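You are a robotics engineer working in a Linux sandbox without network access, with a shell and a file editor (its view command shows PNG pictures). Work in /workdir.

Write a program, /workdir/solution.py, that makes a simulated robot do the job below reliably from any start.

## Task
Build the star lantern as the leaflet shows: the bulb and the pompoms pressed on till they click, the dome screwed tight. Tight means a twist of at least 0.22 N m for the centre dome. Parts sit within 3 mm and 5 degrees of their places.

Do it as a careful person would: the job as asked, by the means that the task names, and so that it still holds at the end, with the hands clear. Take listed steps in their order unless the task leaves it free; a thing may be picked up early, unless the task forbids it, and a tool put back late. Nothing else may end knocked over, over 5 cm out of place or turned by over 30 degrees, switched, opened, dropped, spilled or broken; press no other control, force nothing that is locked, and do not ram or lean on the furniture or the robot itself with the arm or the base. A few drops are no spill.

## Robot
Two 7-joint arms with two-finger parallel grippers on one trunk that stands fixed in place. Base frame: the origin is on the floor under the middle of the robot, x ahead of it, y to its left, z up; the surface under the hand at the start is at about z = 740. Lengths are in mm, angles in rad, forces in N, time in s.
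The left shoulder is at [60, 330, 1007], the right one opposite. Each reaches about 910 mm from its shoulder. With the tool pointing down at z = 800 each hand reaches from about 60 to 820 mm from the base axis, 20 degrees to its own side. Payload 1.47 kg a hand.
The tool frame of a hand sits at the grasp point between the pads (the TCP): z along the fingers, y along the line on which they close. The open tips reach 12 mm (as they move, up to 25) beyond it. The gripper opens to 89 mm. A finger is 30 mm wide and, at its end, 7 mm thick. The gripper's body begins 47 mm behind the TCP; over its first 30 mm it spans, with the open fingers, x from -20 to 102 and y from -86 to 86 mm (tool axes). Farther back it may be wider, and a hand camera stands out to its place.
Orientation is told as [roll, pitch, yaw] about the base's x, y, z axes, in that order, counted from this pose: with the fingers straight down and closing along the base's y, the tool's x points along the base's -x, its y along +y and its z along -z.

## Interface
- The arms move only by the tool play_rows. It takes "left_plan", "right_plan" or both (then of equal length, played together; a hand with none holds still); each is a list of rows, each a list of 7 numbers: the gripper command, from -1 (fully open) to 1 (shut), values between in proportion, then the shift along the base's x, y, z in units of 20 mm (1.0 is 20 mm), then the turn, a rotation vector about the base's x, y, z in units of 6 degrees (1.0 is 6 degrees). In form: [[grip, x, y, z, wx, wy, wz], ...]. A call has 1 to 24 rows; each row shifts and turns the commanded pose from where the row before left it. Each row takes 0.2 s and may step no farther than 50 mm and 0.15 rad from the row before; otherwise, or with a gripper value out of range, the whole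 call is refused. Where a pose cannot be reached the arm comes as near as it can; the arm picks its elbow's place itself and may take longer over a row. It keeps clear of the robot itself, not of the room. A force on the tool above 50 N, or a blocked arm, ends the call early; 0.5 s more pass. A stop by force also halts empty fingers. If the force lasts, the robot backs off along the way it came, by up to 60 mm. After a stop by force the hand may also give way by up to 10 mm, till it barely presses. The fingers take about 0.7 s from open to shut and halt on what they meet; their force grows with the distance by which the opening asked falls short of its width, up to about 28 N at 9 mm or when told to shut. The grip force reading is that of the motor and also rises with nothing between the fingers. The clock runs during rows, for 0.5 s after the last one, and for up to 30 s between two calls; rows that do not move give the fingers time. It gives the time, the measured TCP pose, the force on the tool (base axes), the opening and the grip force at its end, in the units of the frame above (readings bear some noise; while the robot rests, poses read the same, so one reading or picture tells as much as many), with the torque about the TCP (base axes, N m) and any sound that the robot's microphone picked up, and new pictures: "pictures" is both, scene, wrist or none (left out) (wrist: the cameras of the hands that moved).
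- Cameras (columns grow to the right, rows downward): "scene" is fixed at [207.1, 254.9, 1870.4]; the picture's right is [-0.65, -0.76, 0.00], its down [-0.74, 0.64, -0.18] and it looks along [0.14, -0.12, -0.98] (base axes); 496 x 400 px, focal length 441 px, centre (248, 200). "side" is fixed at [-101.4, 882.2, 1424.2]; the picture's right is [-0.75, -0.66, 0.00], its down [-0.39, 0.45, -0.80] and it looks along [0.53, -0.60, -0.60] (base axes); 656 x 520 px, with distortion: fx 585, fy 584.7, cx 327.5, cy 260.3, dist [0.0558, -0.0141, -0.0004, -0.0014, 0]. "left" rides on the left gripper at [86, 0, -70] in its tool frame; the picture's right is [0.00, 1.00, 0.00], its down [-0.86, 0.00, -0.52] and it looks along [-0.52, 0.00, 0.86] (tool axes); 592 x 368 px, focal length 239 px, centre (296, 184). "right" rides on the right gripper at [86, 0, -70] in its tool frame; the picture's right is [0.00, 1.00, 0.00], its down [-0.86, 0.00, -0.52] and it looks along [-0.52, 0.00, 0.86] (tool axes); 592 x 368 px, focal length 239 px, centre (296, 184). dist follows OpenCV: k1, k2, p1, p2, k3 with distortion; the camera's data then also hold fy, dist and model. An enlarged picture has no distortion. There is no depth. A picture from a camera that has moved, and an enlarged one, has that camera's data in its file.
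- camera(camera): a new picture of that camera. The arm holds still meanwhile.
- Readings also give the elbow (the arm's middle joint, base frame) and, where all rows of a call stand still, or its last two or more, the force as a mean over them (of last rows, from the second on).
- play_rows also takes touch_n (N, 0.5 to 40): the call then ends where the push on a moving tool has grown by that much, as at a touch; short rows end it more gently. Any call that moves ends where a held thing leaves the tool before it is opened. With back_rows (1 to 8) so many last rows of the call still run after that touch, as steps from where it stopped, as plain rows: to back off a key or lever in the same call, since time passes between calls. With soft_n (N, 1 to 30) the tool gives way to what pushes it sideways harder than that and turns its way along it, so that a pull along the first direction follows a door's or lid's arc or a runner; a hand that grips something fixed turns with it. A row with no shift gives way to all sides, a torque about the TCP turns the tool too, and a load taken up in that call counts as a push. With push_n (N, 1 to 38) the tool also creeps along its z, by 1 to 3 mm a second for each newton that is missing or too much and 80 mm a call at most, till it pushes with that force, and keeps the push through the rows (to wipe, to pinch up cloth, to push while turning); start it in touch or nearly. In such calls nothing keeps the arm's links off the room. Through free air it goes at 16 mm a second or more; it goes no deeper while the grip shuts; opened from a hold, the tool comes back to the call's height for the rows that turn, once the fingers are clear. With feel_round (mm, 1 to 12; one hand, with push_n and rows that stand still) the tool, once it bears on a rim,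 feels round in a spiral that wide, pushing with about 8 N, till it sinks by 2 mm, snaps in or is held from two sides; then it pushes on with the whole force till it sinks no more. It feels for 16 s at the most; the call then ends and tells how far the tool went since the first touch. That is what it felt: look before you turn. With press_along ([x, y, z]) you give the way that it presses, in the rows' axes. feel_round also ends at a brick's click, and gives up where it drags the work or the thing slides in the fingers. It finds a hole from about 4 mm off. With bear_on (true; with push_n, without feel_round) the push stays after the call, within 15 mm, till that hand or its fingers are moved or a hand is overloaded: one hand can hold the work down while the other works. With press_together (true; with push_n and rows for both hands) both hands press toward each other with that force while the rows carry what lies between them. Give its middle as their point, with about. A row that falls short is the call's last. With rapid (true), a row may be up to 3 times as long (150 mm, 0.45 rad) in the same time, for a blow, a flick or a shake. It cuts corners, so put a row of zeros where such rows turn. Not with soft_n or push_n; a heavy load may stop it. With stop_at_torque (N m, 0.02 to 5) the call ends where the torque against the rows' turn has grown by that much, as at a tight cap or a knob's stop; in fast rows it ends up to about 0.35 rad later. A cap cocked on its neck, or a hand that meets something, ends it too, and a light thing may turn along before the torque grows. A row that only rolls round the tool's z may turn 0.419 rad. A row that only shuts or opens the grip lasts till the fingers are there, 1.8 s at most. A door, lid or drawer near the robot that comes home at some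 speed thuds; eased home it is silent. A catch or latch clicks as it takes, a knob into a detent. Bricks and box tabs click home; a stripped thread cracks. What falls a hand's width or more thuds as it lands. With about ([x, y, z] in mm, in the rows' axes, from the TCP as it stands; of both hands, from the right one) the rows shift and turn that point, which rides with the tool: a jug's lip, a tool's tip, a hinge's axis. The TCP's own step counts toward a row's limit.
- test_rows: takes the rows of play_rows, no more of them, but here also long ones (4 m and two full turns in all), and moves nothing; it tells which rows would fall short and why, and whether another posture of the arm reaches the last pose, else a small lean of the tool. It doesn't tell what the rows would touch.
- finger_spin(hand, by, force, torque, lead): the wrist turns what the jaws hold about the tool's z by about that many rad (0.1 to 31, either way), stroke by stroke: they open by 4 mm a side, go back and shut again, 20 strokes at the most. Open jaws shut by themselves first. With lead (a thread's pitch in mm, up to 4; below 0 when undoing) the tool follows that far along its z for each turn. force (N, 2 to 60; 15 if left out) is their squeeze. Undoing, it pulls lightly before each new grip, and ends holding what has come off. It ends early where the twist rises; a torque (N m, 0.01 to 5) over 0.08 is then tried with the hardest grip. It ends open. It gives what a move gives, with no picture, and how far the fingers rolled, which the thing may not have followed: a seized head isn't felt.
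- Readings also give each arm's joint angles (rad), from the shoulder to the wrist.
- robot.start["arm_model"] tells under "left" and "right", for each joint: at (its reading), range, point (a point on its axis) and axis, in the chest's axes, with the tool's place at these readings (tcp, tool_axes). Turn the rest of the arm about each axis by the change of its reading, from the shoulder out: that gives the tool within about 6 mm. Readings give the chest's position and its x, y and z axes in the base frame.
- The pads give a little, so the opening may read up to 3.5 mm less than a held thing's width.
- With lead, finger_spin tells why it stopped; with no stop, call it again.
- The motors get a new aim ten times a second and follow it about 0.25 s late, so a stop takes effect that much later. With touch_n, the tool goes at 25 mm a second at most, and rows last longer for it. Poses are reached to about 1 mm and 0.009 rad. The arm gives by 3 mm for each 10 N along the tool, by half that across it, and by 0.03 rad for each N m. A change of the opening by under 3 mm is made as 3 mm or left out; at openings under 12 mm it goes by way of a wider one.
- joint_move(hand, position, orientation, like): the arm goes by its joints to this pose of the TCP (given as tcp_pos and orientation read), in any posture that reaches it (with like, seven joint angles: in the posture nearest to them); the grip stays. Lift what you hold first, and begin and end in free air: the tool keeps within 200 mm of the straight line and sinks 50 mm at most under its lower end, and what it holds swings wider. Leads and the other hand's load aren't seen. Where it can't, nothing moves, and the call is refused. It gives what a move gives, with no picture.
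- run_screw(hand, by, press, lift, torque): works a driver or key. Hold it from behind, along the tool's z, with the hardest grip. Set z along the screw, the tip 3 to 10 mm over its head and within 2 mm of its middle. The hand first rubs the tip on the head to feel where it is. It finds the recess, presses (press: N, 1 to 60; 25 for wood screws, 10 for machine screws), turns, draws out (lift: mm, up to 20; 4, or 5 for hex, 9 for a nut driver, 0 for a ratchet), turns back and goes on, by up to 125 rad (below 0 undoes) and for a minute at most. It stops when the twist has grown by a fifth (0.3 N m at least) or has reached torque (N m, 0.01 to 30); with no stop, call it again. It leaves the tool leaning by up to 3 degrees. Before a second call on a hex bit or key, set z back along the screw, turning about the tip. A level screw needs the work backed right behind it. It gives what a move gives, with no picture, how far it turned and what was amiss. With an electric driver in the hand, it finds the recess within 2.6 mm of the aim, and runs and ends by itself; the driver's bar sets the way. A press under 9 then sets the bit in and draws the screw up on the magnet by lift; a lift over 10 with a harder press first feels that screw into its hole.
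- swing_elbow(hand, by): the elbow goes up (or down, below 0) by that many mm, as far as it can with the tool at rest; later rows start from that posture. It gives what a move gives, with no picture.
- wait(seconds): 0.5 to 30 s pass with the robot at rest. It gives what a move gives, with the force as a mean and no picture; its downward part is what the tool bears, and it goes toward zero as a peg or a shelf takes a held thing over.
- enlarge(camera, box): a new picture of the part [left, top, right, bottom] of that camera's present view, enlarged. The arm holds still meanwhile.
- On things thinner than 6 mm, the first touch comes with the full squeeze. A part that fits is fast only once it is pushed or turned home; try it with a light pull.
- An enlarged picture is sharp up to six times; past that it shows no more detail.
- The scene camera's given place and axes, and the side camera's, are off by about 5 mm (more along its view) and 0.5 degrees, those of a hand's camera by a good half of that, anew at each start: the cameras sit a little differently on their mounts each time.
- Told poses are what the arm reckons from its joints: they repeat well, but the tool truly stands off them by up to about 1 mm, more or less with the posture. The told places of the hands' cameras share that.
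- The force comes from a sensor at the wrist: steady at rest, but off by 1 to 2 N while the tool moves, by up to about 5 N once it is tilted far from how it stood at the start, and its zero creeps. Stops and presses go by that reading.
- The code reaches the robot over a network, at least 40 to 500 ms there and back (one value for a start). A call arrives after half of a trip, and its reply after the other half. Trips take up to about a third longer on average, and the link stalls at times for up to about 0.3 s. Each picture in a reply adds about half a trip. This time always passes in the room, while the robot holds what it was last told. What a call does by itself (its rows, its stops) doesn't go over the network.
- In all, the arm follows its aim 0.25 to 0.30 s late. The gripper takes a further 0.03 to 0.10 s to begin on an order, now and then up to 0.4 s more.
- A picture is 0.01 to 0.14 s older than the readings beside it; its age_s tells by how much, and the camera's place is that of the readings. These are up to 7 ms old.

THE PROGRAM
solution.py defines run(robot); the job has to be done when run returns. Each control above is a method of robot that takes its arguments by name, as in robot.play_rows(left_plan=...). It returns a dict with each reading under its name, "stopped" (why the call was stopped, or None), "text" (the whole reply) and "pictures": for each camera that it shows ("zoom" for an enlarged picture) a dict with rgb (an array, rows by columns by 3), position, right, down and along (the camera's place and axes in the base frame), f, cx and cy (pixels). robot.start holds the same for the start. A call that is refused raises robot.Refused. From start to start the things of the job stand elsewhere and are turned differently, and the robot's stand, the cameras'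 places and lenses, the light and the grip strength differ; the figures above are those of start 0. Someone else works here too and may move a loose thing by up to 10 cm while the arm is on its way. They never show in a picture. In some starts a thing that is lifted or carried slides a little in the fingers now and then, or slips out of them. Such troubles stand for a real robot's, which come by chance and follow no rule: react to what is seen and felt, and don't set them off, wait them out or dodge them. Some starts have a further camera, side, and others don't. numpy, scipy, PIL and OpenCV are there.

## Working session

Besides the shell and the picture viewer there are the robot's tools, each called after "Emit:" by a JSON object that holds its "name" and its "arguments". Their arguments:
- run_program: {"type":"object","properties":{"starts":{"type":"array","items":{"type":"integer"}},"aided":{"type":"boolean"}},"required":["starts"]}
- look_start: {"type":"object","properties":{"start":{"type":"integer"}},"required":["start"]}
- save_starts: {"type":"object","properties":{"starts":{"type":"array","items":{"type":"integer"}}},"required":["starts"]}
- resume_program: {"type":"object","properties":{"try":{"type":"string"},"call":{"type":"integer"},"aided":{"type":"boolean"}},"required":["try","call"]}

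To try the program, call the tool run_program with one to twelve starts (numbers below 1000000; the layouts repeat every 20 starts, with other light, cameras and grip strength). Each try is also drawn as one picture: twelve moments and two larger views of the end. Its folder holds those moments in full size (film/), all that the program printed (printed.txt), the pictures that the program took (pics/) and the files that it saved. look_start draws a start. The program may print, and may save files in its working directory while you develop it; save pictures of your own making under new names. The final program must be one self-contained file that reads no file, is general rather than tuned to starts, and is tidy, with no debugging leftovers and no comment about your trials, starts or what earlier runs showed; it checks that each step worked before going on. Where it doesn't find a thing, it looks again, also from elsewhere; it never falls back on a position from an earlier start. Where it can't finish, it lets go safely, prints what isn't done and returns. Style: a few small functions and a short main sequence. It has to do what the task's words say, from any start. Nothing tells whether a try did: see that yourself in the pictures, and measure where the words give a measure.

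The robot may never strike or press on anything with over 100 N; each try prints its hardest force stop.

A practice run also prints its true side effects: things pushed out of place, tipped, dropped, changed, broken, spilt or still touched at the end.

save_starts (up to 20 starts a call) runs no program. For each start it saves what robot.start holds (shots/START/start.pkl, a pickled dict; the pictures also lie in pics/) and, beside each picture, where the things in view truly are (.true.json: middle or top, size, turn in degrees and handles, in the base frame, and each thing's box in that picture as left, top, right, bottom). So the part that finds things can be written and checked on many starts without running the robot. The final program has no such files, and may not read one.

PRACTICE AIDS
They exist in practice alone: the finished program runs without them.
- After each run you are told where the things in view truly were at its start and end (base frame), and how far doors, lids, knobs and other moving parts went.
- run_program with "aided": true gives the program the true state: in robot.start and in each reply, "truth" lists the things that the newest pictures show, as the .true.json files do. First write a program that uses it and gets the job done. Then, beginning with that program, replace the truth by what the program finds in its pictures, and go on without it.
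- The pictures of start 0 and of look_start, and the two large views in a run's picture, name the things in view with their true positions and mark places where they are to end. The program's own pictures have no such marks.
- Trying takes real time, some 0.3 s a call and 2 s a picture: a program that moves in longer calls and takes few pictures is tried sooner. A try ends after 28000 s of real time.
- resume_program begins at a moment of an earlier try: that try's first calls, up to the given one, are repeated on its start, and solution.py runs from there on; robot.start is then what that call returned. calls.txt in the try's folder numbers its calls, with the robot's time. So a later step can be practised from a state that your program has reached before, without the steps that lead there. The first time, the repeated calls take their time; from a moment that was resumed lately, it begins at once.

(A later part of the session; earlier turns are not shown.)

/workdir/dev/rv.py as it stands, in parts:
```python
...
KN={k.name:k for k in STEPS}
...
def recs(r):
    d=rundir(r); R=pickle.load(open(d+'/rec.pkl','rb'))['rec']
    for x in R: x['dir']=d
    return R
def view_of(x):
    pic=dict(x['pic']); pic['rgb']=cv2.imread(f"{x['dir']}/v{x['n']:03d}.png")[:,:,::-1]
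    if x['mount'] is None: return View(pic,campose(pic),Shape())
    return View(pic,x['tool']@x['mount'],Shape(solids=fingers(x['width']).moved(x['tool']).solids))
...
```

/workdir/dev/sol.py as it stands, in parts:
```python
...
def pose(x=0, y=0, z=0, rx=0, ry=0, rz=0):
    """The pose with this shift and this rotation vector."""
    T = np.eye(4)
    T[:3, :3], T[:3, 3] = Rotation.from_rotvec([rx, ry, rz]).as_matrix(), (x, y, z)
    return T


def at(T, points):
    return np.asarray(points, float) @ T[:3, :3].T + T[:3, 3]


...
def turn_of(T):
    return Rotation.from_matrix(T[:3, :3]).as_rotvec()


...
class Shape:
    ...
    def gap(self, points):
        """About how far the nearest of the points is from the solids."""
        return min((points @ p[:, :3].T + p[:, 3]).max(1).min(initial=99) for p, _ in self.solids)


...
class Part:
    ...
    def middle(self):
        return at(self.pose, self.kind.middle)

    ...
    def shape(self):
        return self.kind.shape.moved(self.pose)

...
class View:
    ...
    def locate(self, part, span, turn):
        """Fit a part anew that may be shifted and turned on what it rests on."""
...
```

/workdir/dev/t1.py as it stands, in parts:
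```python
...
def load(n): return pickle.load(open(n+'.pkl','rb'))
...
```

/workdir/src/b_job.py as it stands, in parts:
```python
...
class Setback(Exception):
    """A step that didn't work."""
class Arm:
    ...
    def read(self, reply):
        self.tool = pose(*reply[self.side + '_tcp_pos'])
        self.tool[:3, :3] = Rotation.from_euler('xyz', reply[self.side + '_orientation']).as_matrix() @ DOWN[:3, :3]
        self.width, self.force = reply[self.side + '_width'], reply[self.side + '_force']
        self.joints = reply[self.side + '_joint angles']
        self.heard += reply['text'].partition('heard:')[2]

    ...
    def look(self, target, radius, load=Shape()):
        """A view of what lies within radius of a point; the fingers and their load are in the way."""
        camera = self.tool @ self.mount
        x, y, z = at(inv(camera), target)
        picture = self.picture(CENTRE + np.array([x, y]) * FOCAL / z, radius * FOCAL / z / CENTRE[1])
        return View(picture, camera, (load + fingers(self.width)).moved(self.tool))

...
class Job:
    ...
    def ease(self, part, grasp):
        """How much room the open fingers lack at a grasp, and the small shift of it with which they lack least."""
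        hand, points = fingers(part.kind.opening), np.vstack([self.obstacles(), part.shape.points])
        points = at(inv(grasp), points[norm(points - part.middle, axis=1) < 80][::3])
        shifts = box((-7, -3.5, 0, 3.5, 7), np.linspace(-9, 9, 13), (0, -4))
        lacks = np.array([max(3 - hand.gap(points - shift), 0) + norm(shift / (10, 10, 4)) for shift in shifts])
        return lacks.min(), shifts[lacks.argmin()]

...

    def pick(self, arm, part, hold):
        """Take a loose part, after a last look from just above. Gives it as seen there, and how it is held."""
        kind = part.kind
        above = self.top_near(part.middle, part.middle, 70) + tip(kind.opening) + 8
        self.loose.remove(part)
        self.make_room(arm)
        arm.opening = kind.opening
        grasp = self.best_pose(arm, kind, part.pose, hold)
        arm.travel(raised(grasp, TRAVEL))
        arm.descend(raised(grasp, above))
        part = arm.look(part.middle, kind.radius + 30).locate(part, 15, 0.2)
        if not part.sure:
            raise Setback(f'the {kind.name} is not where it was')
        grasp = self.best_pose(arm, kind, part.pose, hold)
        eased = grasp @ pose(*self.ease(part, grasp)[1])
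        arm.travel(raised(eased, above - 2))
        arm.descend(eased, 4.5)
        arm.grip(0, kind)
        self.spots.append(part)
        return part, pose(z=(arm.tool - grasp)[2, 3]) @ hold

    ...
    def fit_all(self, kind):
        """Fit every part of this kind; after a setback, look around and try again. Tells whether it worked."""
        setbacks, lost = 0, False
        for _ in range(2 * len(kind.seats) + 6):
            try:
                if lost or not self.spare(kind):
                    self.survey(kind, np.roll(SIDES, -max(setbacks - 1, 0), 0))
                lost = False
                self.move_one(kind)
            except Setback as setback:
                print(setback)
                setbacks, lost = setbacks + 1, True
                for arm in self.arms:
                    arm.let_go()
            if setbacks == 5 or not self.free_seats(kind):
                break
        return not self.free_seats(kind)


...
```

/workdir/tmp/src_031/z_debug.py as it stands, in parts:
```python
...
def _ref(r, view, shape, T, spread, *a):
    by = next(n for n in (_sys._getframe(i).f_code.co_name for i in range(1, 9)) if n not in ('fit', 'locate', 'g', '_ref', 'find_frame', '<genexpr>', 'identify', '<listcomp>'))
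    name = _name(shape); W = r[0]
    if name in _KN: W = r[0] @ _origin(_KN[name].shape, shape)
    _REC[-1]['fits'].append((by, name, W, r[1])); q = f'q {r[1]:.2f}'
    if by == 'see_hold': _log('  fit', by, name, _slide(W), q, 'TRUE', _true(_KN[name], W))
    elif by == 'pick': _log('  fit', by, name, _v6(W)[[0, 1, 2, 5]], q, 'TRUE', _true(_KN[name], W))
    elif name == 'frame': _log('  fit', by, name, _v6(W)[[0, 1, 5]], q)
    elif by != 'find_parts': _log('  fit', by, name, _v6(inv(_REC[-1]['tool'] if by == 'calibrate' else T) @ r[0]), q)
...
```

```bash
cd /workdir; python3 - <<'E'
def edit(p,pairs):
    s=open(p).read()
    for a,b in pairs:
        assert s.count(a)==1,(s.count(a),a); s=s.replace(a,b)
    open(p,'w').write(s)
edit('src/b_job.py',[('''    def pick(self, arm, part, hold):
''','''    def inspect(self, view, part):
        """Measure a part anew in a close view, and with it the loose parts that lie right beside it."""
        part = view.locate(part, 15, 0.2)
        if not part.sure:
            raise Setback(f'the {part.kind.name} is not where it was')
        for other in self.loose:
            if part.shape.gap(other.shape.points) < 25:
                seen = view.locate(other, 0, 0)
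                if seen.sure:
                    other.pose = seen.pose
        return part

    def pick(self, arm, part, hold):
'''),
('''        part = arm.look(part.middle, kind.radius + 30).locate(part, 15, 0.2)
        if not part.sure:
            raise Setback(f'the {kind.name} is not where it was')
''','''        part = self.inspect(arm.look(part.middle, kind.radius + 30), part)
''')])
edit('src/z_debug.py',[("'identify', '<listcomp>'","'identify', 'inspect', '<listcomp>'")])
E
./build.sh z_debug.py; cd dev; cat > t16.py <<'E'
from rv import *
class Rb: pass
rb=Rb(); rb.start=pickle.load(open('/workdir/shots/18/start.pkl','rb'))
def true(x,p):
    c=[np.array(t['centre']) for t in x['truth'] if t['name']==p.kind.name]
    return min(c,key=lambda q:norm(q-p.middle))[:2] if c else np.zeros(2)
for d in sorted(glob.glob('/workdir/runs/03[34]_*')+glob.glob('/workdir/runs/021_start2[23]')):
    for x in recs(d.split('/')[-1]):
        f=[f for f in x['fits'] if f[0]=='pick' and f[3]>.55]
        if not f: continue
        j=Job(rb); j.frame=x['frame']; j.loose=[Part(KN[n],T,1) for n,T in x['loose']]; old=[p.pose for p in j.loose]
        p=Part(KN[f[0][1]],f[0][2],1); g=min((p.pose@inv(h) for h in p.kind.holds),key=lambda T:norm(turn_of(T@inv(x['tool']))))
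        if p.kind.round or not any(p.shape.gap(o.shape.points)<25 for o in j.loose): continue
        a=j.ease(p,g); j.inspect(view_of(x),p); b=j.ease(p,g)
        print(d[14:],x['n'],p.kind.name[:4],'%.1f'%a[0],a[1],'-> %.1f'%b[0],b[1],[(o.kind.name[:2],(at(T,o.kind.middle)[:2]-true(x,o)).round().tolist(),(o.middle[:2]-true(x,o)).round().tolist()) for o,T in zip(j.loose,old) if o.pose is not T])
E
python3 t16.py | cut -c1-170
```

```text
967 ../dev/sol.py
021_start22 45 star 0.0 [0. 0. 0.] -> 0.0 [0. 0. 0.] [('ha', [1.0, 1.0], [-1.0, -1.0])]
021_start22 77 star 0.0 [0. 0. 0.] -> 0.0 [0. 0. 0.] [('ha', [1.0, 1.0], [0.0, -0.0])]
021_start23 46 star 0.0 [0. 0. 0.] -> 0.0 [0. 0. 0.] [('ha', [2.0, -1.0], [1.0, 0.0])]
021_start23 78 star 0.0 [0. 0. 0.] -> 0.0 [0. 0. 0.] [('ha', [2.0, -1.0], [2.0, -0.0])]
033_start43 26 star 0.0 [0. 0. 0.] -> 0.0 [0. 0. 0.] [('ha', [-2.0, 2.0], [-1.0, 0.0])]
033_start43 41 star 0.0 [0. 0. 0.] -> 0.0 [0. 0. 0.] [('ha', [-2.0, 2.0], [-1.0, 1.0])]
033_start43 71 star 0.0 [0. 0. 0.] -> 0.0 [0. 0. 0.] [('bu', [428.0, 462.0], [429.0, 462.0])]
033_start43 87 star 1.1 [ 0.  -4.5  0. ] -> 1.4 [ 0.  -4.5  0. ] [('ha', [-2.0, 2.0], [-1.0, 1.0]), ('st', [-3.0, -0.0], [-2.0, -0.0])]
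033_start43 119 star 1.2 [ 0.  -4.5  0. ] -> 1.4 [ 0.  -4.5  0. ] [('st', [-1.0, 0.0], [-1.0, -0.0])]
033_start43 262 ring 4.7 [-3.5  1.5  0. ] -> 3.6 [ 0.  -7.5 -4. ] [('ri', [3.0, -1.0], [0.0, 1.0])]
033_start43 373 ring 4.5 [ 0. -9. -4.] -> 3.6 [ 0.  -7.5 -4. ] [('ri', [3.0, 1.0], [0.0, 1.0])]
033_start47 26 star 0.0 [0. 0. 0.] -> 0.0 [0. 0. 0.] [('ha', [-2.0, -0.0], [-0.0, -1.0])]
033_start47 40 star 0.0 [0. 0. 0.] -> 0.0 [0. 0. 0.] [('ha', [-2.0, -0.0], [-0.0, 0.0])]
033_start47 70 star 0.0 [0. 0. 0.] -> 0.0 [0. 0. 0.] [('bu', [427.0, 457.0], [428.0, 457.0])]
033_start47 86 star 1.1 [ 0.  -4.5  0. ] -> 2.1 [ 0.  -4.5  0. ] [('ha', [-2.0, -0.0], [0.0, -0.0]), ('st', [-2.0, -1.0], [-0.0, -0.0])]
033_start47 118 star 1.7 [ 0.  -4.5  0. ] -> 2.7 [ 0. -6.  0.] [('st', [-2.0, -0.0], [-1.0, -0.0])]
033_start48 26 star 0.0 [0. 0. 0.] -> 0.0 [0. 0. 0.] [('ha', [-1.0, -1.0], [1.0, -1.0])]
033_start48 40 star 0.0 [0. 0. 0.] -> 0.0 [0. 0. 0.] [('ha', [-1.0, -1.0], [0.0, -1.0]), ('st', [-2.0, 0.0], [2.0, 3.0])]
033_start48 70 star 0.0 [0. 0. 0.] -> 0.0 [0. 0. 0.] [('bu', [527.0, 353.0], [528.0, 355.0])]
033_start48 86 star 0.8 [ 0. -3.  0.] -> 1.1 [ 0.  -4.5  0. ] [('st', [-1.0, -1.0], [0.0, 1.0]), ('st', [-1.0, -0.0], [-0.0, 1.0])]
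033_start48 118 star 1.1 [ 0.  -4.5  0. ] -> 1.1 [ 0.  -4.5  0. ] [('ha', [-1.0, -1.0], [1.0, -1.0]), ('st', [-1.0, -1.0], [-1.0, 0.0])]
033_start48 250 ring 2.8 [0. 9. 0.] -> 2.9 [ 0.  6. -4.] [('ri', [-1.0, -1.0], [0.0, -0.0])]
033_start49 26 star 0.0 [0. 0. 0.] -> 0.0 [0. 0. 0.] [('ha', [-1.0, 1.0], [-1.0, -0.0])]
033_start49 40 star 0.0 [0. 0. 0.] -> 0.0 [0. 0. 0.] [('ha', [-1.0, 1.0], [-0.0, -0.0]), ('st', [-2.0, 0.0], [3.0, 5.0])]
033_start49 70 star 0.0 [0. 0. 0.] -> 0.0 [0. 0. 0.] [('bu', [425.0, 487.0], [425.0, 486.0])]
033_start49 86 star 1.0 [ 0.  -4.5  0. ] -> 1.0 [ 0.  -4.5  0. ] [('st', [0.0, 0.0], [0.0, 0.0]), ('st', [-1.0, 1.0], [-1.0, 0.0])]
033_start49 118 star 1.6 [ 0.  -4.5  0. ] -> 1.5 [ 0.  -4.5  0. ] [('ha', [-0.0, 1.0], [-1.0, -0.0]), ('st', [-0.0, 1.0], [-1.0, 0.0])]
033_start49 245 ring 4.1 [ 0. -9. -4.] -> 3.7 [ 0. -9. -4.] [('ri', [1.0, 0.0], [-0.0, 0.0])]
034_start43 26 star 0.0 [0. 0. 0.] -> 0.0 [0. 0. 0.] [('ha', [-2.0, 2.0], [-1.0, 0.0])]
034_start43 40 star 0.0 [0. 0. 0.] -> 0.0 [0. 0. 0.] [('ha', [-2.0, 2.0], [-0.0, 1.0])]
034_start43 70 star 0.0 [0. 0. 0.] -> 0.0 [0. 0. 0.] [('bu', [427.0, 461.0], [428.0, 461.0])]
034_start43 86 star 1.0 [ 0. -3.  0.] -> 1.1 [ 0.  -4.5  0. ] [('st', [-2.0, -1.0], [-1.0, 0.0]), ('st', [-3.0, -0.0], [-2.0, -0.0])]
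034_start43 118 star 1.1 [ 0.  -4.5  0. ] -> 1.4 [ 0.  -4.5  0. ] [('ha', [-3.0, 0.0], [-1.0, 1.0]), ('st', [-3.0, -0.0], [-2.0, -0.0])]
034_start43 230 ring 3.0 [0. 9. 0.] -> 1.5 [0. 9. 0.] [('ri', [-2.0, 1.0], [0.0, 0.0])]
034_start47 26 star 0.0 [0. 0. 0.] -> 0.0 [0. 0. 0.] [('ha', [-1.0, 0.0], [-0.0, -0.0])]
034_start47 41 star 0.0 [0. 0. 0.] -> 0.0 [0. 0. 0.] [('ha', [-1.0, 0.0], [-0.0, 0.0])]
034_start47 71 star 0.0 [0. 0. 0.] -> 0.0 [0. 0. 0.] [('bu', [428.0, 458.0], [428.0, 457.0])]
034_start47 107 star 0.0 [0. 0. 0.] -> 0.0 [0. 0. 0.] [('ha', [-0.0, 1.0], [1.0, 0.0]), ('st', [-1.0, 0.0], [-1.0, 0.0]), ('st', [-1.0, 1.0], [-0.0, 0.0])]
034_start47 139 star 1.0 [ 0.  -4.5  0. ] -> 1.0 [ 0.  -4.5  0. ] [('st', [-1.0, 0.0], [-1.0, -0.0])]
034_start47 251 ring 0.1 [ 0.  -1.5  0. ] -> 0.6 [ 0. -6.  0.] [('ri', [-4.0, 1.0], [1.0, 1.0])]
034_start51 26 star 0.0 [0. 0. 0.] -> 0.0 [0. 0. 0.] [('ha', [1.0, -2.0], [0.0, -1.0])]
034_start51 40 star 0.0 [0. 0. 0.] -> 0.0 [0. 0. 0.] [('ha', [1.0, -2.0], [-1.0, -1.0]), ('st', [-3.0, 1.0], [3.0, 7.0])]
034_start51 71 star 0.3 [ 0. -3.  0.] -> 0.0 [0. 0. 0.] [('ha', [2.0, -1.0], [-0.0, -1.0]), ('st', [1.0, 1.0], [-1.0, 1.0]), ('st', [2.0, 1.0], [-1.0, 2.0])]
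034_start51 103 star 0.0 [0. 0. 0.] -> 0.0 [0. 0. 0.] [('bu', [389.0, 471.0], [387.0, 471.0])]
034_start51 119 star 1.1 [ 0.  -4.5  0. ] -> 0.3 [ 0. -3.  0.] [('st', [2.0, 1.0], [-0.0, 2.0])]
034_start51 270 ring 3.2 [ 0. -9. -4.] -> 3.7 [ 0. -9. -4.] [('ri', [-2.0, 2.0], [1.0, 0.0])]
034_start52 26 star 0.0 [0. 0. 0.] -> 0.0 [0. 0. 0.] [('ha', [1.0, 2.0], [-1.0, 0.0])]
034_start52 40 star 0.0 [0. 0. 0.] -> 0.0 [0. 0. 0.] [('ha', [1.0, 2.0], [-1.0, 0.0]), ('st', [-1.0, 3.0], [2.0, 1.0])]
034_start52 70 star 0.0 [0. 0. 0.] -> 0.0 [0. 0. 0.] [('bu', [439.0, 532.0], [437.0, 533.0])]
034_start52 86 star 1.2 [ 0.  -4.5  0. ] -> 1.1 [ 0.  -4.5  0. ] [('ha', [1.0, 1.0], [0.0, 2.0]), ('st', [0.0, -0.0], [-0.0, -0.0])]
034_start52 118 star 2.1 [ 0.  -4.5  0. ] -> 1.5 [ 0.  -4.5  0. ] [('st', [1.0, -1.0], [-0.0, -0.0])]
034_start52 245 ring 4.8 [0.  7.5 0. ] -> 3.7 [ 0. -9. -4.] [('ri', [2.0, -0.0], [0.0, -0.0])]
034_start52 268 ring 4.7 [0.  7.5 0. ] -> 3.7 [ 0. -9. -4.] [('ri', [3.0, -0.0], [1.0, 0.0])]
034_start52 286 ring 3.6 [ 0.  -7.5 -4. ] -> 3.7 [ 0. -9. -4.] [('ri', [-0.0, 1.0], [1.0, -0.0])]
034_start52 304 ring 3.6 [ 0.  -7.5 -4. ] -> 3.2 [ 0. -9. -4.] [('ri', [2.0, 3.0], [0.0, -0.0])]
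```

```bash
cd /workdir; sed -i 's/range(2 \* len(kind.seats) + 6)/range(2 * len(kind.seats) + 7)/; s/if setbacks == 5 or/if setbacks == 6 or/' src/b_job.py; ./build.sh; awk 'length>120{print FILENAME": "FNR}' solution.py; python3 -m pyflakes solution.py 2>/dev/null; diff <(cat tmp/src_031/a_vision.py tmp/src_031/b_job.py) solution.py | grep '^>' | cut -c3-; md5sum solution.py; mkdir -p tmp/src_035; cp src/a_vision.py src/b_job.py tmp/src_035/; (cd dev; python3 plan.py > ../tmp/plan_after.txt; diff ../tmp/plan_before.txt ../tmp/plan_after.txt && echo plans same)
```

```text
967 ../dev/sol.py
TABLE, TRAY, RIM = 740, 744, 751    # heights of the table top, and of the trays' floors and rims
TRAVEL = 870                        # height of the TCP at which an empty hand clears the lantern
    def trays(self):
        """The pixels of the trays, filled in since glare takes the colour from their middles."""
        mask = np.zeros(self.rgb.shape[:2], np.uint8)
        edges, _ = cv2.findContours(np.uint8(self.coloured(BLUE, 0.15)), cv2.RETR_EXTERNAL, cv2.CHAIN_APPROX_SIMPLE)
        for edge in edges:
            cv2.fillConvexPoly(mask, cv2.convexHull(edge), 1)
        return mask

    def rims(self):
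        """Points on the trays' rims and just outside them: a finger that came down there would catch the tray."""
        trays = self.trays()
        _, labels = cv2.connectedComponents(np.uint8(self.coloured(GREEN, 0.12) > trays))
        table = np.uint8((labels > 0) & (np.bincount(labels.ravel())[labels] > 3000))
        band = cv2.dilate(trays, np.ones((25, 25))) & cv2.dilate(table, np.ones((7, 7)))
        return self.ground(2 * np.argwhere(band[::2, ::2])[:, ::-1], RIM)

        blue, green = self.trays()[around].sum(), self.coloured(GREEN, 0.12)[around].sum()
    patches = [(kind, patch) for kind in STEPS for patch in view.patches(kind)]
    while patches:
        fits = {view.identify(kind, patch & ~taken): patch for kind, patch in patches if (patch & ~taken).sum() > 25}
        patches = []
        for part in sorted(filter(None, fits), key=lambda part: (0.45 - part.agreement) * part.kind.radius):
            cover = view.cover(part.shape)
            if part.sure and (cover & taken).sum() < 0.4 * cover.sum():
                parts.append(part)
                taken |= cover
                patches.append((part.kind, fits[part]))     # the patch may hold a second part that touches this one
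            if self.held and abs(self.width - self.held.width) > 2.5:
                raise Setback(f'the {kind.name} is not properly in the fingers')
    def descend(self, T, enough=0):
        """Move down slowly. Nothing should be in the way, except within enough of the end."""
            if not enough or (self.tool - T)[2, 3] > enough:
                raise Setback(f'the {self.side} hand met something on its way down')
            self.rise(self.tool[2, 3] + 1.5)
        self.held = None
        if self.opening == 0 and self.width > 5:
            self.go(raised(self.tool, TABLE + tip(self.width)), 3, touch_n=4)
        self.rims = []          # points on the trays' rims, from each view of the last survey
        parts = [part.shape.points for part in self.loose]
        return np.vstack([at(self.frame, self.lantern().points), *parts, *self.rims])
        return points[norm(across, axis=1) < margin, 2].max(initial=RIM)
        framed, self.rims = False, []
                self.rims.append(view.rims())
        gaps = np.array([hand.gap(at(inv(T), points)) for T in poses])
        efforts = np.array([abs(arm.swing(T)) + self.overhang(T) / 10 for T in poses])
        return poses[np.argmin(efforts - np.minimum(gaps, 5 * gaps).clip(max=6))]

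    def ease(self, part, grasp):
        """How much room the open fingers lack at a grasp, and the small shift of it with which they lack least."""
        hand, points = fingers(part.kind.opening), np.vstack([self.obstacles(), part.shape.points])
        points = at(inv(grasp), points[norm(points - part.middle, axis=1) < 80][::3])
        shifts = box((-7, -3.5, 0, 3.5, 7), np.linspace(-9, 9, 13), (0, -4))
        lacks = np.array([max(3 - hand.gap(points - shift), 0) + norm(shift / (10, 10, 4)) for shift in shifts])
        return lacks.min(), shifts[lacks.argmin()]
            roomy = spot.kind.radius >= kind.radius and self.top_near(spot.middle, spot.middle, 30) < RIM + 1
        """Choose arm, part, hold and goal (a seat, or else a relay spot).

        What suits the other arm least goes first, and a part that is hemmed in goes last.
        """
        hemmed = {part: self.ease(part, part.pose @ inv(kind.holds[0]))[0] for part in self.spare(kind)}
        for (arm, other), part, hold in product((self.arms, self.arms[::-1]), hemmed, kind.holds):
            taking = 1000 * hemmed[part] - norm(part.middle - other.shoulder)
                    cost = taking + 5 * self.overhang(T) - norm(T[:3, 3] - other.shoulder)
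                    options.append((taking + 1000 + norm(spot.middle - other.shoulder), arm, part, hold, spot))
    def inspect(self, view, part):
        """Measure a part anew in a close view, and with it the loose parts that lie right beside it."""
        part = view.locate(part, 15, 0.2)
        if not part.sure:
            raise Setback(f'the {part.kind.name} is not where it was')
        for other in self.loose:
            if part.shape.gap(other.shape.points) < 25:
                seen = view.locate(other, 0, 0)
                if seen.sure:
                    other.pose = seen.pose
        return part

        part = self.inspect(arm.look(part.middle, kind.radius + 30), part)
        eased = grasp @ pose(*self.ease(part, grasp)[1])
        arm.travel(raised(eased, above - 2))
        arm.descend(eased, 4.5)
        for _ in range(2 * len(kind.seats) + 7):
            if setbacks == 6 or not self.free_seats(kind):
5d5d3067eb7224edde3054b38442ef3a  solution.py
plans same
```

Emit:
{"name": "run_program", "arguments": {"starts": [118,400,401,402,403,404,405,406,407,408,409,410]}}

```text
start 118: the program ran to its end; ended at 886 s after 426 calls; force stops 0; side effects: none; picture: runs/035_start118/film.png
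truly, at the start (base frame, mm): lantern frame middle [473.0, 151.0, 768.0], turned -86.0 degrees; star point middle [356.0, 545.0, 757.0], turned -5.0 degrees; ring arc middle [344.0, -155.0, 752.0], turned 4.0 degrees; star point middle [361.0, 458.0, 757.0], turned -1.0 degrees; ring arc middle [400.0, -150.0, 752.0], turned 4.0 degrees; star point middle [366.0, 372.0, 757.0], turned 3.0 degrees; ring arc middle [456.0, -146.0, 752.0], turned 4.0 degrees; star point middle [455.0, 554.0, 757.0], turned 7.0 degrees; ring arc middle [512.0, -142.0, 752.0], turned 4.0 degrees; star point middle [460.0, 467.0, 757.0], turned 11.0 degrees; ring arc middle [568.0, -138.0, 752.0], turned 4.0 degrees; halo disc middle [557.0, 526.0, 751.0], turned -87.0 degrees; pompom middle [351.0, -283.0, 756.0], turned -86.0 degrees; pompom middle [409.0, -278.0, 756.0], turned -86.0 degrees; pompom middle [467.0, -274.0, 756.0], turned -86.0 degrees; pompom middle [525.0, -269.0, 756.0], turned -86.0 degrees
truly, at the end (base frame, mm): lantern frame middle [485.0, 145.0, 768.0], turned -90.0 degrees; star point middle [553.0, 144.0, 758.0], turned -1.0 degrees; ring arc middle [361.0, 146.0, 753.0], turned 179.0 degrees; star point middle [417.0, 190.0, 758.0], turned 143.0 degrees; ring arc middle [571.0, 76.0, 753.0], turned -36.0 degrees; star point middle [500.0, 73.0, 758.0], turned -72.0 degrees; ring arc middle [440.0, 34.0, 753.0], turned -109.0 degrees; star point middle [501.0, 217.0, 758.0], turned 71.0 degrees; ring arc middle [572.0, 213.0, 753.0], turned 35.0 degrees; star point middle [416.0, 102.0, 758.0], turned -144.0 degrees; ring arc middle [442.0, 256.0, 753.0], turned 108.0 degrees; halo disc middle [477.0, 145.0, 778.0], turned -88.0 degrees; pompom middle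 [602.0, 144.0, 773.0], turned -26.0 degrees; pompom middle [517.0, 264.0, 773.0], turned -75.0 degrees; pompom middle [377.0, 220.0, 773.0], turned -96.0 degrees; pompom middle [376.0, 73.0, 773.0], turned -110.0 degrees
the star point is not properly in the fingers
the star point is not properly in the fingers
the star point is not properly in the fingers
The lantern is built.

start 400: the program ran to its end; ended at 759 s after 354 calls; force stops 0; side effects: none; picture: runs/035_start400/film.png
truly, at the start (base frame, mm): lantern frame middle [500.0, 225.0, 768.0], turned -89.0 degrees; star point middle [359.0, 618.0, 757.0], turned -9.0 degrees; ring arc middle [362.0, -42.0, 752.0], turned -5.0 degrees; star point middle [357.0, 531.0, 757.0], turned -5.0 degrees; ring arc middle [418.0, -46.0, 752.0], turned -5.0 degrees; star point middle [356.0, 444.0, 757.0], turned -1.0 degrees; ring arc middle [474.0, -50.0, 752.0], turned -5.0 degrees; star point middle [459.0, 620.0, 757.0], turned 3.0 degrees; ring arc middle [529.0, -55.0, 752.0], turned -5.0 degrees; star point middle [457.0, 533.0, 757.0], turned 7.0 degrees; ring arc middle [585.0, -59.0, 752.0], turned -5.0 degrees; halo disc middle [558.0, 584.0, 751.0], turned -91.0 degrees; pompom middle [349.0, -169.0, 756.0], turned -95.0 degrees; pompom middle [407.0, -174.0, 756.0], turned -95.0 degrees; pompom middle [465.0, -178.0, 756.0], turned -95.0 degrees; pompom middle [522.0, -183.0, 756.0], turned -95.0 degrees
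truly, at the end (base frame, mm): lantern frame middle [514.0, 221.0, 768.0], turned -91.0 degrees; star point middle [582.0, 220.0, 758.0], turned -2.0 degrees; ring arc middle [467.0, 111.0, 753.0], turned -109.0 degrees; star point middle [528.0, 150.0, 758.0], turned -73.0 degrees; ring arc middle [389.0, 224.0, 753.0], turned 179.0 degrees; star point middle [445.0, 179.0, 758.0], turned -146.0 degrees; ring arc middle [599.0, 150.0, 753.0], turned -37.0 degrees; star point middle [532.0, 293.0, 758.0], turned 70.0 degrees; ring arc middle [603.0, 288.0, 753.0], turned 35.0 degrees; star point middle [447.0, 267.0, 758.0], turned 142.0 degrees; ring arc middle [473.0, 334.0, 753.0], turned 107.0 degrees; halo disc middle [507.0, 221.0, 778.0], turned -93.0 degrees; pompom middle [404.0, 151.0, 773.0], turned -60.0 degrees; pompom middle [632.0, 218.0, 773.0], turned 99.0 degrees; pompom middle [407.0, 297.0, 773.0], turned -131.0 degrees; pompom middle [548.0, 339.0, 773.0], turned -9.0 degrees
The lantern is built.

start 401: the program ran to its end; ended at 744 s after 383 calls; force stops 0; side effects: none; picture: runs/035_start401/film.png
truly, at the start (base frame, mm): lantern frame middle [611.0, 157.0, 768.0], turned -90.0 degrees; star point middle [449.0, 575.0, 757.0], turned 0.0 degrees; ring arc middle [449.0, -98.0, 752.0], turned 1.0 degrees; star point middle [461.0, 489.0, 757.0], turned 4.0 degrees; ring arc middle [505.0, -97.0, 752.0], turned 1.0 degrees; star point middle [472.0, 403.0, 757.0], turned 8.0 degrees; ring arc middle [561.0, -97.0, 752.0], turned 1.0 degrees; star point middle [548.0, 591.0, 757.0], turned 12.0 degrees; ring arc middle [617.0, -96.0, 752.0], turned 1.0 degrees; star point middle [559.0, 505.0, 757.0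], turned 16.0 degrees; ring arc middle [673.0, -96.0, 752.0], turned 1.0 degrees; halo disc middle [651.0, 571.0, 751.0], turned -82.0 degrees; pompom middle [447.0, -226.0, 756.0], turned -89.0 degrees; pompom middle [505.0, -225.0, 756.0], turned -89.0 degrees; pompom middle [563.0, -225.0, 756.0], turned -89.0 degrees; pompom middle [621.0, -224.0, 756.0], turned -89.0 degrees
truly, at the end (base frame, mm): lantern frame middle [603.0, 155.0, 768.0], turned -91.0 degrees; star point middle [671.0, 154.0, 758.0], turned -1.0 degrees; ring arc middle [689.0, 85.0, 753.0], turned -37.0 degrees; star point middle [618.0, 83.0, 758.0], turned -73.0 degrees; ring arc middle [691.0, 222.0, 753.0], turned 35.0 degrees; star point middle [534.0, 112.0, 758.0], turned -145.0 degrees; ring arc middle [562.0, 267.0, 753.0], turned 107.0 degrees; star point middle [620.0, 226.0, 758.0], turned 71.0 degrees; ring arc middle [479.0, 157.0, 753.0], turned 179.0 degrees; star point middle [535.0, 201.0, 758.0], turned 143.0 degrees; ring arc middle [558.0, 45.0, 753.0], turned -109.0 degrees; halo disc middle [596.0, 155.0, 778.0], turned -83.0 degrees; pompom middle [636.0, 274.0, 773.0], turned -63.0 degrees; pompom middle [721.0, 153.0, 773.0], turned -31.0 degrees; pompom middle [496.0, 231.0, 773.0], turned -126.0 degrees; pompom middle [493.0, 84.0, 773.0], turned -145.0 degrees
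The lantern is built.

start 402: the program ran to its end; ended at 682 s after 345 calls; force stops 0; side effects: none; picture: runs/035_start402/film.png
truly, at the start (base frame, mm): lantern frame middle [513.0, 234.0, 768.0], turned -89.0 degrees; star point middle [427.0, 674.0, 757.0], turned -19.0 degrees; ring arc middle [388.0, -44.0, 752.0], turned 1.0 degrees; star point middle [411.0, 589.0, 757.0], turned -15.0 degrees; ring arc middle [444.0, -43.0, 752.0], turned 1.0 degrees; star point middle [395.0, 503.0, 757.0], turned -11.0 degrees; ring arc middle [500.0, -42.0, 752.0], turned 1.0 degrees; star point middle [526.0, 659.0, 757.0], turned -7.0 degrees; ring arc middle [556.0, -40.0, 752.0], turned 1.0 degrees; star point middle [510.0, 574.0, 757.0], turned -3.0 degrees; ring arc middle [612.0, -39.0, 752.0], turned 1.0 degrees; halo disc middle [617.0, 607.0, 751.0], turned -101.0 degrees; pompom middle [388.0, -172.0, 756.0], turned -89.0 degrees; pompom middle [446.0, -171.0, 756.0], turned -89.0 degrees; pompom middle [504.0, -170.0, 756.0], turned -89.0 degrees; pompom middle [562.0, -168.0, 756.0], turned -89.0 degrees
truly, at the end (base frame, mm): lantern frame middle [516.0, 230.0, 768.0], turned -90.0 degrees; star point middle [583.0, 230.0, 758.0], turned 0.0 degrees; ring arc middle [473.0, 118.0, 753.0], turned -108.0 degrees; star point middle [532.0, 159.0, 758.0], turned -72.0 degrees; ring arc middle [391.0, 229.0, 753.0], turned -180.0 degrees; star point middle [448.0, 185.0, 758.0], turned -144.0 degrees; ring arc middle [604.0, 162.0, 753.0], turned -36.0 degrees; star point middle [531.0, 302.0, 758.0], turned 73.0 degrees; ring arc middle [603.0, 300.0, 753.0], turned 36.0 degrees; star point middle [447.0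, 274.0, 758.0], turned 144.0 degrees; ring arc middle [472.0, 341.0, 753.0], turned 108.0 degrees; halo disc middle [509.0, 230.0, 778.0], turned -101.0 degrees; pompom middle [634.0, 231.0, 773.0], turned -30.0 degrees; pompom middle [407.0, 303.0, 773.0], turned -124.0 degrees; pompom middle [546.0, 349.0, 773.0], turned -151.0 degrees; pompom middle [408.0, 156.0, 773.0], turned -23.0 degrees
The lantern is built.

start 403: the program ran to its end; ended at 836 s after 376 calls; force stops 0; side effects: none; picture: runs/035_start403/film.png
truly, at the start (base frame, mm): lantern frame middle [485.0, 229.0, 768.0], turned -93.0 degrees; star point middle [367.0, 646.0, 757.0], turned -16.0 degrees; ring arc middle [357.0, -50.0, 752.0], turned 3.0 degrees; star point middle [355.0, 560.0, 757.0], turned -12.0 degrees; ring arc middle [412.0, -47.0, 752.0], turned 3.0 degrees; star point middle [342.0, 474.0, 757.0], turned -8.0 degrees; ring arc middle [468.0, -45.0, 752.0], turned 3.0 degrees; star point middle [466.0, 635.0, 757.0], turned -4.0 degrees; ring arc middle [524.0, -42.0, 752.0], turned 3.0 degrees; star point middle [454.0, 549.0, 757.0], turned 0.0 degrees; ring arc middle [580.0, -40.0, 752.0], turned 3.0 degrees; halo disc middle [560.0, 587.0, 751.0], turned -98.0 degrees; pompom middle [359.0, -178.0, 756.0], turned -87.0 degrees; pompom middle [417.0, -175.0, 756.0], turned -87.0 degrees; pompom middle [475.0, -172.0, 756.0], turned -87.0 degrees; pompom middle [533.0, -170.0, 756.0], turned -87.0 degrees
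truly, at the end (base frame, mm): lantern frame middle [495.0, 226.0, 768.0], turned -95.0 degrees; star point middle [423.0, 188.0, 758.0], turned -149.0 degrees; ring arc middle [442.0, 119.0, 753.0], turned -113.0 degrees; star point middle [563.0, 220.0, 758.0], turned -5.0 degrees; ring arc middle [371.0, 236.0, 753.0], turned 175.0 degrees; star point middle [430.0, 276.0, 758.0], turned 139.0 degrees; ring arc middle [576.0, 150.0, 753.0], turned -41.0 degrees; star point middle [505.0, 154.0, 758.0], turned -77.0 degrees; ring arc middle [587.0, 287.0, 753.0], turned 31.0 degrees; star point middle [517.0, 296.0, 758.0], turned 67.0 degrees; ring arc middle [461.0, 341.0, 753.0], turned 103.0 degrees; halo disc middle [487.0, 227.0, 778.0], turned -103.0 degrees; pompom middle [381.0, 162.0, 773.0], turned -56.0 degrees; pompom middle [612.0, 216.0, 773.0], turned 126.0 degrees; pompom middle [393.0, 308.0, 773.0], turned -128.0 degrees; pompom middle [536.0, 342.0, 773.0], turned -110.0 degrees
the star point is not where it was
The lantern is built.

start 404: the program ran to its end; ended at 716 s after 354 calls; force stops 0; side effects: none; picture: runs/035_start404/film.png
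truly, at the start (base frame, mm): lantern frame middle [486.0, 189.0, 768.0], turned -98.0 degrees; star point middle [381.0, 607.0, 757.0], turned -8.0 degrees; ring arc middle [363.0, -98.0, 752.0], turned -2.0 degrees; star point middle [381.0, 521.0, 757.0], turned -4.0 degrees; ring arc middle [419.0, -100.0, 752.0], turned -2.0 degrees; star point middle [381.0, 434.0, 757.0], turned 0.0 degrees; ring arc middle [475.0, -102.0, 752.0], turned -2.0 degrees; star point middle [481.0, 611.0, 757.0], turned 4.0 degrees; ring arc middle [531.0, -104.0, 752.0], turned -2.0 degrees; star point middle [481.0, 524.0, 757.0], turned 8.0 degrees; ring arc middle [587.0, -106.0, 752.0], turned -2.0 degrees; halo disc middle [580.0, 577.0, 751.0], turned -90.0 degrees; pompom middle [356.0, -226.0, 756.0], turned -92.0 degrees; pompom middle [414.0, -228.0, 756.0], turned -92.0 degrees; pompom middle [472.0, -230.0, 756.0], turned -92.0 degrees; pompom middle [530.0, -232.0, 756.0], turned -92.0 degrees
truly, at the end (base frame, mm): lantern frame middle [495.0, 182.0, 768.0], turned -98.0 degrees; star point middle [562.0, 173.0, 758.0], turned -8.0 degrees; ring arc middle [435.0, 78.0, 753.0], turned -116.0 degrees; star point middle [500.0, 109.0, 758.0], turned -80.0 degrees; ring arc middle [372.0, 200.0, 753.0], turned 171.0 degrees; star point middle [420.0, 149.0, 758.0], turned -152.0 degrees; ring arc middle [570.0, 101.0, 753.0], turned -44.0 degrees; star point middle [521.0, 251.0, 758.0], turned 64.0 degrees; ring arc middle [590.0, 237.0, 753.0], turned 27.0 degrees; star point middle [433.0, 236.0, 758.0], turned 136.0 degrees; ring arc middle [468.0, 298.0, 753.0], turned 100.0 degrees; halo disc middle [487.0, 183.0, 778.0], turned -84.0 degrees; pompom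 middle [611.0, 165.0, 773.0], turned 109.0 degrees; pompom middle [398.0, 271.0, 773.0], turned -132.0 degrees; pompom middle [543.0, 295.0, 773.0], turned -58.0 degrees; pompom middle [376.0, 125.0, 773.0], turned -50.0 degrees
The lantern is built.

start 405: the program ran to its end; ended at 877 s after 370 calls; force stops 0; side effects: none; picture: runs/035_start405/film.png
truly, at the start (base frame, mm): lantern frame middle [523.0, 168.0, 768.0], turned -89.0 degrees; star point middle [410.0, 575.0, 757.0], turned -11.0 degrees; ring arc middle [404.0, -95.0, 752.0], turned -1.0 degrees; star point middle [405.0, 488.0, 757.0], turned -7.0 degrees; ring arc middle [460.0, -96.0, 752.0], turned -1.0 degrees; star point middle [400.0, 401.0, 757.0], turned -3.0 degrees; ring arc middle [516.0, -97.0, 752.0], turned -1.0 degrees; star point middle [510.0, 572.0, 757.0], turned 1.0 degrees; ring arc middle [572.0, -98.0, 752.0], turned -1.0 degrees; star point middle [505.0, 486.0, 757.0], turned 5.0 degrees; ring arc middle [628.0, -99.0, 752.0], turned -1.0 degrees; halo disc middle [607.0, 533.0, 751.0], turned -93.0 degrees; pompom middle [399.0, -223.0, 756.0], turned -91.0 degrees; pompom middle [457.0, -224.0, 756.0], turned -91.0 degrees; pompom middle [515.0, -225.0, 756.0], turned -91.0 degrees; pompom middle [573.0, -226.0, 756.0], turned -91.0 degrees
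truly, at the end (base frame, mm): lantern frame middle [533.0, 164.0, 768.0], turned -88.0 degrees; star point middle [601.0, 166.0, 758.0], turned 2.0 degrees; ring arc middle [408.0, 159.0, 753.0], turned -178.0 degrees; star point middle [551.0, 92.0, 758.0], turned -70.0 degrees; ring arc middle [622.0, 98.0, 753.0], turned -34.0 degrees; star point middle [466.0, 117.0, 758.0], turned -142.0 degrees; ring arc middle [617.0, 235.0, 753.0], turned 38.0 degrees; star point middle [546.0, 236.0, 758.0], turned 74.0 degrees; ring arc middle [485.0, 273.0, 753.0], turned 110.0 degrees; star point middle [462.0, 206.0, 758.0], turned 146.0 degrees; ring arc middle [493.0, 51.0, 753.0], turned -106.0 degrees; halo disc middle [525.0, 163.0, 778.0], turned -91.0 degrees; pompom middle [650.0, 168.0, 773.0], turned 76.0 degrees; pompom middle [559.0, 284.0, 773.0], turned -77.0 degrees; pompom middle [421.0, 233.0, 773.0], turned -65.0 degrees; pompom middle [427.0, 86.0, 773.0], turned -98.0 degrees
the star point is not where it was
The lantern is built.

start 406: the program ran to its end; ended at 772 s after 353 calls; force stops 0; side effects: none; picture: runs/035_start406/film.png
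truly, at the start (base frame, mm): lantern frame middle [472.0, 195.0, 768.0], turned -89.0 degrees; star point middle [380.0, 604.0, 757.0], turned -10.0 degrees; ring arc middle [335.0, -100.0, 752.0], turned 4.0 degrees; star point middle [377.0, 517.0, 757.0], turned -6.0 degrees; ring arc middle [391.0, -97.0, 752.0], turned 4.0 degrees; star point middle [373.0, 430.0, 757.0], turned -2.0 degrees; ring arc middle [447.0, -93.0, 752.0], turned 4.0 degrees; star point middle [480.0, 603.0, 757.0], turned 2.0 degrees; ring arc middle [503.0, -89.0, 752.0], turned 4.0 degrees; star point middle [477.0, 516.0, 757.0], turned 6.0 degrees; ring arc middle [558.0, -85.0, 752.0], turned 4.0 degrees; halo disc middle [578.0, 565.0, 751.0], turned -92.0 degrees; pompom middle [341.0, -228.0, 756.0], turned -86.0 degrees; pompom middle [398.0, -224.0, 756.0], turned -86.0 degrees; pompom middle [456.0, -221.0, 756.0], turned -86.0 degrees; pompom middle [514.0, -217.0, 756.0], turned -86.0 degrees
truly, at the end (base frame, mm): lantern frame middle [482.0, 187.0, 768.0], turned -87.0 degrees; star point middle [550.0, 190.0, 758.0], turned 3.0 degrees; ring arc middle [443.0, 74.0, 753.0], turned -105.0 degrees; star point middle [501.0, 116.0, 758.0], turned -69.0 degrees; ring arc middle [358.0, 181.0, 753.0], turned -177.0 degrees; star point middle [416.0, 140.0, 758.0], turned -141.0 degrees; ring arc middle [572.0, 123.0, 753.0], turned -33.0 degrees; star point middle [494.0, 260.0, 758.0], turned 75.0 degrees; ring arc middle [565.0, 260.0, 753.0], turned 39.0 degrees; star point middle [411.0, 229.0, 758.0], turned 146.0 degrees; ring arc middle [433.0, 296.0, 753.0], turned 111.0 degrees; halo disc middle [474.0, 187.0, 778.0], turned -89.0 degrees; pompom middle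 [599.0, 193.0, 773.0], turned 142.0 degrees; pompom middle [370.0, 255.0, 773.0], turned -149.0 degrees; pompom middle [507.0, 307.0, 773.0], turned -71.0 degrees; pompom middle [377.0, 109.0, 773.0], turned -33.0 degrees
The lantern is built.

start 407: the program ran to its end; ended at 759 s after 368 calls; force stops 0; side effects: none; picture: runs/035_start407/film.png
truly, at the start (base frame, mm): lantern frame middle [420.0, 231.0, 768.0], turned -91.0 degrees; star point middle [317.0, 617.0, 757.0], turned 0.0 degrees; ring arc middle [314.0, -51.0, 752.0], turned -2.0 degrees; star point middle [330.0, 531.0, 757.0], turned 4.0 degrees; ring arc middle [370.0, -52.0, 752.0], turned -2.0 degrees; star point middle [342.0, 445.0, 757.0], turned 8.0 degrees; ring arc middle [426.0, -54.0, 752.0], turned -2.0 degrees; star point middle [416.0, 634.0, 757.0], turned 12.0 degrees; ring arc middle [482.0, -55.0, 752.0], turned -2.0 degrees; star point middle [428.0, 548.0, 757.0], turned 16.0 degrees; ring arc middle [538.0, -57.0, 752.0], turned -2.0 degrees; halo disc middle [519.0, 614.0, 751.0], turned -82.0 degrees; pompom middle [308.0, -179.0, 756.0], turned -92.0 degrees; pompom middle [366.0, -180.0, 756.0], turned -92.0 degrees; pompom middle [424.0, -182.0, 756.0], turned -92.0 degrees; pompom middle [482.0, -183.0, 756.0], turned -92.0 degrees
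truly, at the end (base frame, mm): lantern frame middle [426.0, 233.0, 768.0], turned -90.0 degrees; star point middle [494.0, 234.0, 758.0], turned 0.0 degrees; ring arc middle [513.0, 165.0, 753.0], turned -35.0 degrees; star point middle [442.0, 161.0, 758.0], turned -72.0 degrees; ring arc middle [302.0, 232.0, 753.0], turned -179.0 degrees; star point middle [358.0, 188.0, 758.0], turned -144.0 degrees; ring arc middle [513.0, 302.0, 753.0], turned 36.0 degrees; star point middle [441.0, 305.0, 758.0], turned 72.0 degrees; ring arc middle [381.0, 344.0, 753.0], turned 108.0 degrees; star point middle [357.0, 277.0, 758.0], turned 144.0 degrees; ring arc middle [383.0, 122.0, 753.0], turned -108.0 degrees; halo disc middle [419.0, 233.0, 778.0], turned -84.0 degrees; pompom middle [318.0, 159.0, 773.0], turned -25.0 degrees; pompom middle [543.0, 234.0, 773.0], turned 104.0 degrees; pompom middle [317.0, 306.0, 773.0], turned -122.0 degrees; pompom middle [456.0, 352.0, 773.0], turned -94.0 degrees
the ring arc is not where it was
The lantern is built.

start 408: the program ran to its end; ended at 912 s after 388 calls; force stops 0; side effects: none; picture: runs/035_start408/film.png
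truly, at the start (base frame, mm): lantern frame middle [566.0, 117.0, 768.0], turned -98.0 degrees; star point middle [420.0, 517.0, 757.0], turned -1.0 degrees; ring arc middle [404.0, -158.0, 752.0], turned 2.0 degrees; star point middle [430.0, 430.0, 757.0], turned 3.0 degrees; ring arc middle [460.0, -157.0, 752.0], turned 2.0 degrees; star point middle [441.0, 344.0, 757.0], turned 7.0 degrees; ring arc middle [516.0, -155.0, 752.0], turned 2.0 degrees; star point middle [519.0, 532.0, 757.0], turned 11.0 degrees; ring arc middle [572.0, -153.0, 752.0], turned 2.0 degrees; star point middle [529.0, 446.0, 757.0], turned 15.0 degrees; ring arc middle [628.0, -151.0, 752.0], turned 2.0 degrees; halo disc middle [622.0, 510.0, 751.0], turned -83.0 degrees; pompom middle [405.0, -286.0, 756.0], turned -88.0 degrees; pompom middle [463.0, -285.0, 756.0], turned -88.0 degrees; pompom middle [521.0, -283.0, 756.0], turned -88.0 degrees; pompom middle [579.0, -281.0, 756.0], turned -88.0 degrees
truly, at the end (base frame, mm): lantern frame middle [565.0, 115.0, 768.0], turned -97.0 degrees; star point middle [632.0, 107.0, 758.0], turned -7.0 degrees; ring arc middle [644.0, 37.0, 753.0], turned -43.0 degrees; star point middle [572.0, 42.0, 758.0], turned -79.0 degrees; ring arc middle [659.0, 173.0, 753.0], turned 29.0 degrees; star point middle [492.0, 80.0, 758.0], turned -151.0 degrees; ring arc middle [535.0, 231.0, 753.0], turned 101.0 degrees; star point middle [589.0, 185.0, 758.0], turned 65.0 degrees; ring arc middle [442.0, 130.0, 753.0], turned 173.0 degrees; star point middle [502.0, 167.0, 758.0], turned 137.0 degrees; ring arc middle [508.0, 10.0, 753.0], turned -115.0 degrees; halo disc middle [558.0, 116.0, 778.0], turned -76.0 degrees; pompom middle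 [682.0, 101.0, 773.0], turned 72.0 degrees; pompom middle [610.0, 230.0, 773.0], turned -53.0 degrees; pompom middle [466.0, 201.0, 773.0], turned -131.0 degrees; pompom middle [448.0, 55.0, 773.0], turned 9.0 degrees
The lantern is built.

start 409: the program ran to its end; ended at 727 s after 345 calls; force stops 0; side effects: none; picture: runs/035_start409/film.png
truly, at the start (base frame, mm): lantern frame middle [465.0, 235.0, 768.0], turned -89.0 degrees; star point middle [340.0, 661.0, 757.0], turned -9.0 degrees; ring arc middle [305.0, -57.0, 752.0], turned 5.0 degrees; star point middle [338.0, 574.0, 757.0], turned -5.0 degrees; ring arc middle [361.0, -52.0, 752.0], turned 5.0 degrees; star point middle [337.0, 487.0, 757.0], turned -1.0 degrees; ring arc middle [417.0, -47.0, 752.0], turned 5.0 degrees; star point middle [440.0, 663.0, 757.0], turned 3.0 degrees; ring arc middle [473.0, -42.0, 752.0], turned 5.0 degrees; star point middle [438.0, 576.0, 757.0], turned 7.0 degrees; ring arc middle [528.0, -37.0, 752.0], turned 5.0 degrees; halo disc middle [539.0, 627.0, 751.0], turned -91.0 degrees; pompom middle [314.0, -185.0, 756.0], turned -85.0 degrees; pompom middle [372.0, -179.0, 756.0], turned -85.0 degrees; pompom middle [429.0, -174.0, 756.0], turned -85.0 degrees; pompom middle [487.0, -169.0, 756.0], turned -85.0 degrees
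truly, at the end (base frame, mm): lantern frame middle [469.0, 236.0, 768.0], turned -95.0 degrees; star point middle [536.0, 230.0, 758.0], turned -5.0 degrees; ring arc middle [416.0, 129.0, 753.0], turned -113.0 degrees; star point middle [478.0, 163.0, 758.0], turned -77.0 degrees; ring arc middle [345.0, 247.0, 753.0], turned 175.0 degrees; star point middle [397.0, 198.0, 758.0], turned -149.0 degrees; ring arc middle [549.0, 160.0, 753.0], turned -41.0 degrees; star point middle [491.0, 306.0, 758.0], turned 67.0 degrees; ring arc middle [561.0, 297.0, 753.0], turned 31.0 degrees; star point middle [404.0, 286.0, 758.0], turned 139.0 degrees; ring arc middle [435.0, 350.0, 753.0], turned 103.0 degrees; halo disc middle [461.0, 237.0, 778.0], turned -97.0 degrees; pompom middle [354.0, 172.0, 773.0], turned -54.0 degrees; pompom middle [586.0, 226.0, 773.0], turned 30.0 degrees; pompom middle [489.0, 115.0, 773.0], turned -102.0 degrees; pompom middle [367.0, 319.0, 773.0], turned -126.0 degrees
The lantern is built.

start 410: the program ran to its end; ended at 748 s after 379 calls; force stops 0; side effects: none; picture: runs/035_start410/film.png
truly, at the start (base frame, mm): lantern frame middle [535.0, 150.0, 768.0], turned -98.0 degrees; star point middle [416.0, 554.0, 757.0], turned -7.0 degrees; ring arc middle [411.0, -173.0, 752.0], turned 10.0 degrees; star point middle [417.0, 468.0, 757.0], turned -3.0 degrees; ring arc middle [466.0, -164.0, 752.0], turned 10.0 degrees; star point middle [418.0, 381.0, 757.0], turned 1.0 degrees; ring arc middle [521.0, -154.0, 752.0], turned 10.0 degrees; star point middle [516.0, 559.0, 757.0], turned 5.0 degrees; ring arc middle [576.0, -144.0, 752.0], turned 10.0 degrees; star point middle [517.0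, 472.0, 757.0], turned 9.0 degrees; ring arc middle [631.0, -134.0, 752.0], turned 10.0 degrees; halo disc middle [616.0, 526.0, 751.0], turned -89.0 degrees; pompom middle [430.0, -300.0, 756.0], turned -80.0 degrees; pompom middle [487.0, -290.0, 756.0], turned -80.0 degrees; pompom middle [545.0, -280.0, 756.0], turned -80.0 degrees; pompom middle [602.0, -270.0, 756.0], turned -80.0 degrees
truly, at the end (base frame, mm): lantern frame middle [540.0, 145.0, 768.0], turned -101.0 degrees; star point middle [607.0, 132.0, 758.0], turned -11.0 degrees; ring arc middle [638.0, 196.0, 753.0], turned 25.0 degrees; star point middle [542.0, 72.0, 758.0], turned -83.0 degrees; ring arc middle [612.0, 61.0, 753.0], turned -47.0 degrees; star point middle [464.0, 115.0, 758.0], turned -155.0 degrees; ring arc middle [518.0, 263.0, 753.0], turned 97.0 degrees; star point middle [569.0, 213.0, 758.0], turned 61.0 degrees; ring arc middle [417.0, 169.0, 753.0], turned 169.0 degrees; star point middle [481.0, 202.0, 758.0], turned 133.0 degrees; ring arc middle [476.0, 44.0, 753.0], turned -119.0 degrees; halo disc middle [532.0, 147.0, 778.0], turned -85.0 degrees; pompom middle [655.0, 123.0, 773.0], turned 14.0 degrees; pompom middle [593.0, 256.0, 773.0], turned -48.0 degrees; pompom middle [447.0, 238.0, 773.0], turned -97.0 degrees; pompom middle [419.0, 94.0, 773.0], turned 4.0 degrees
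The lantern is built.
```

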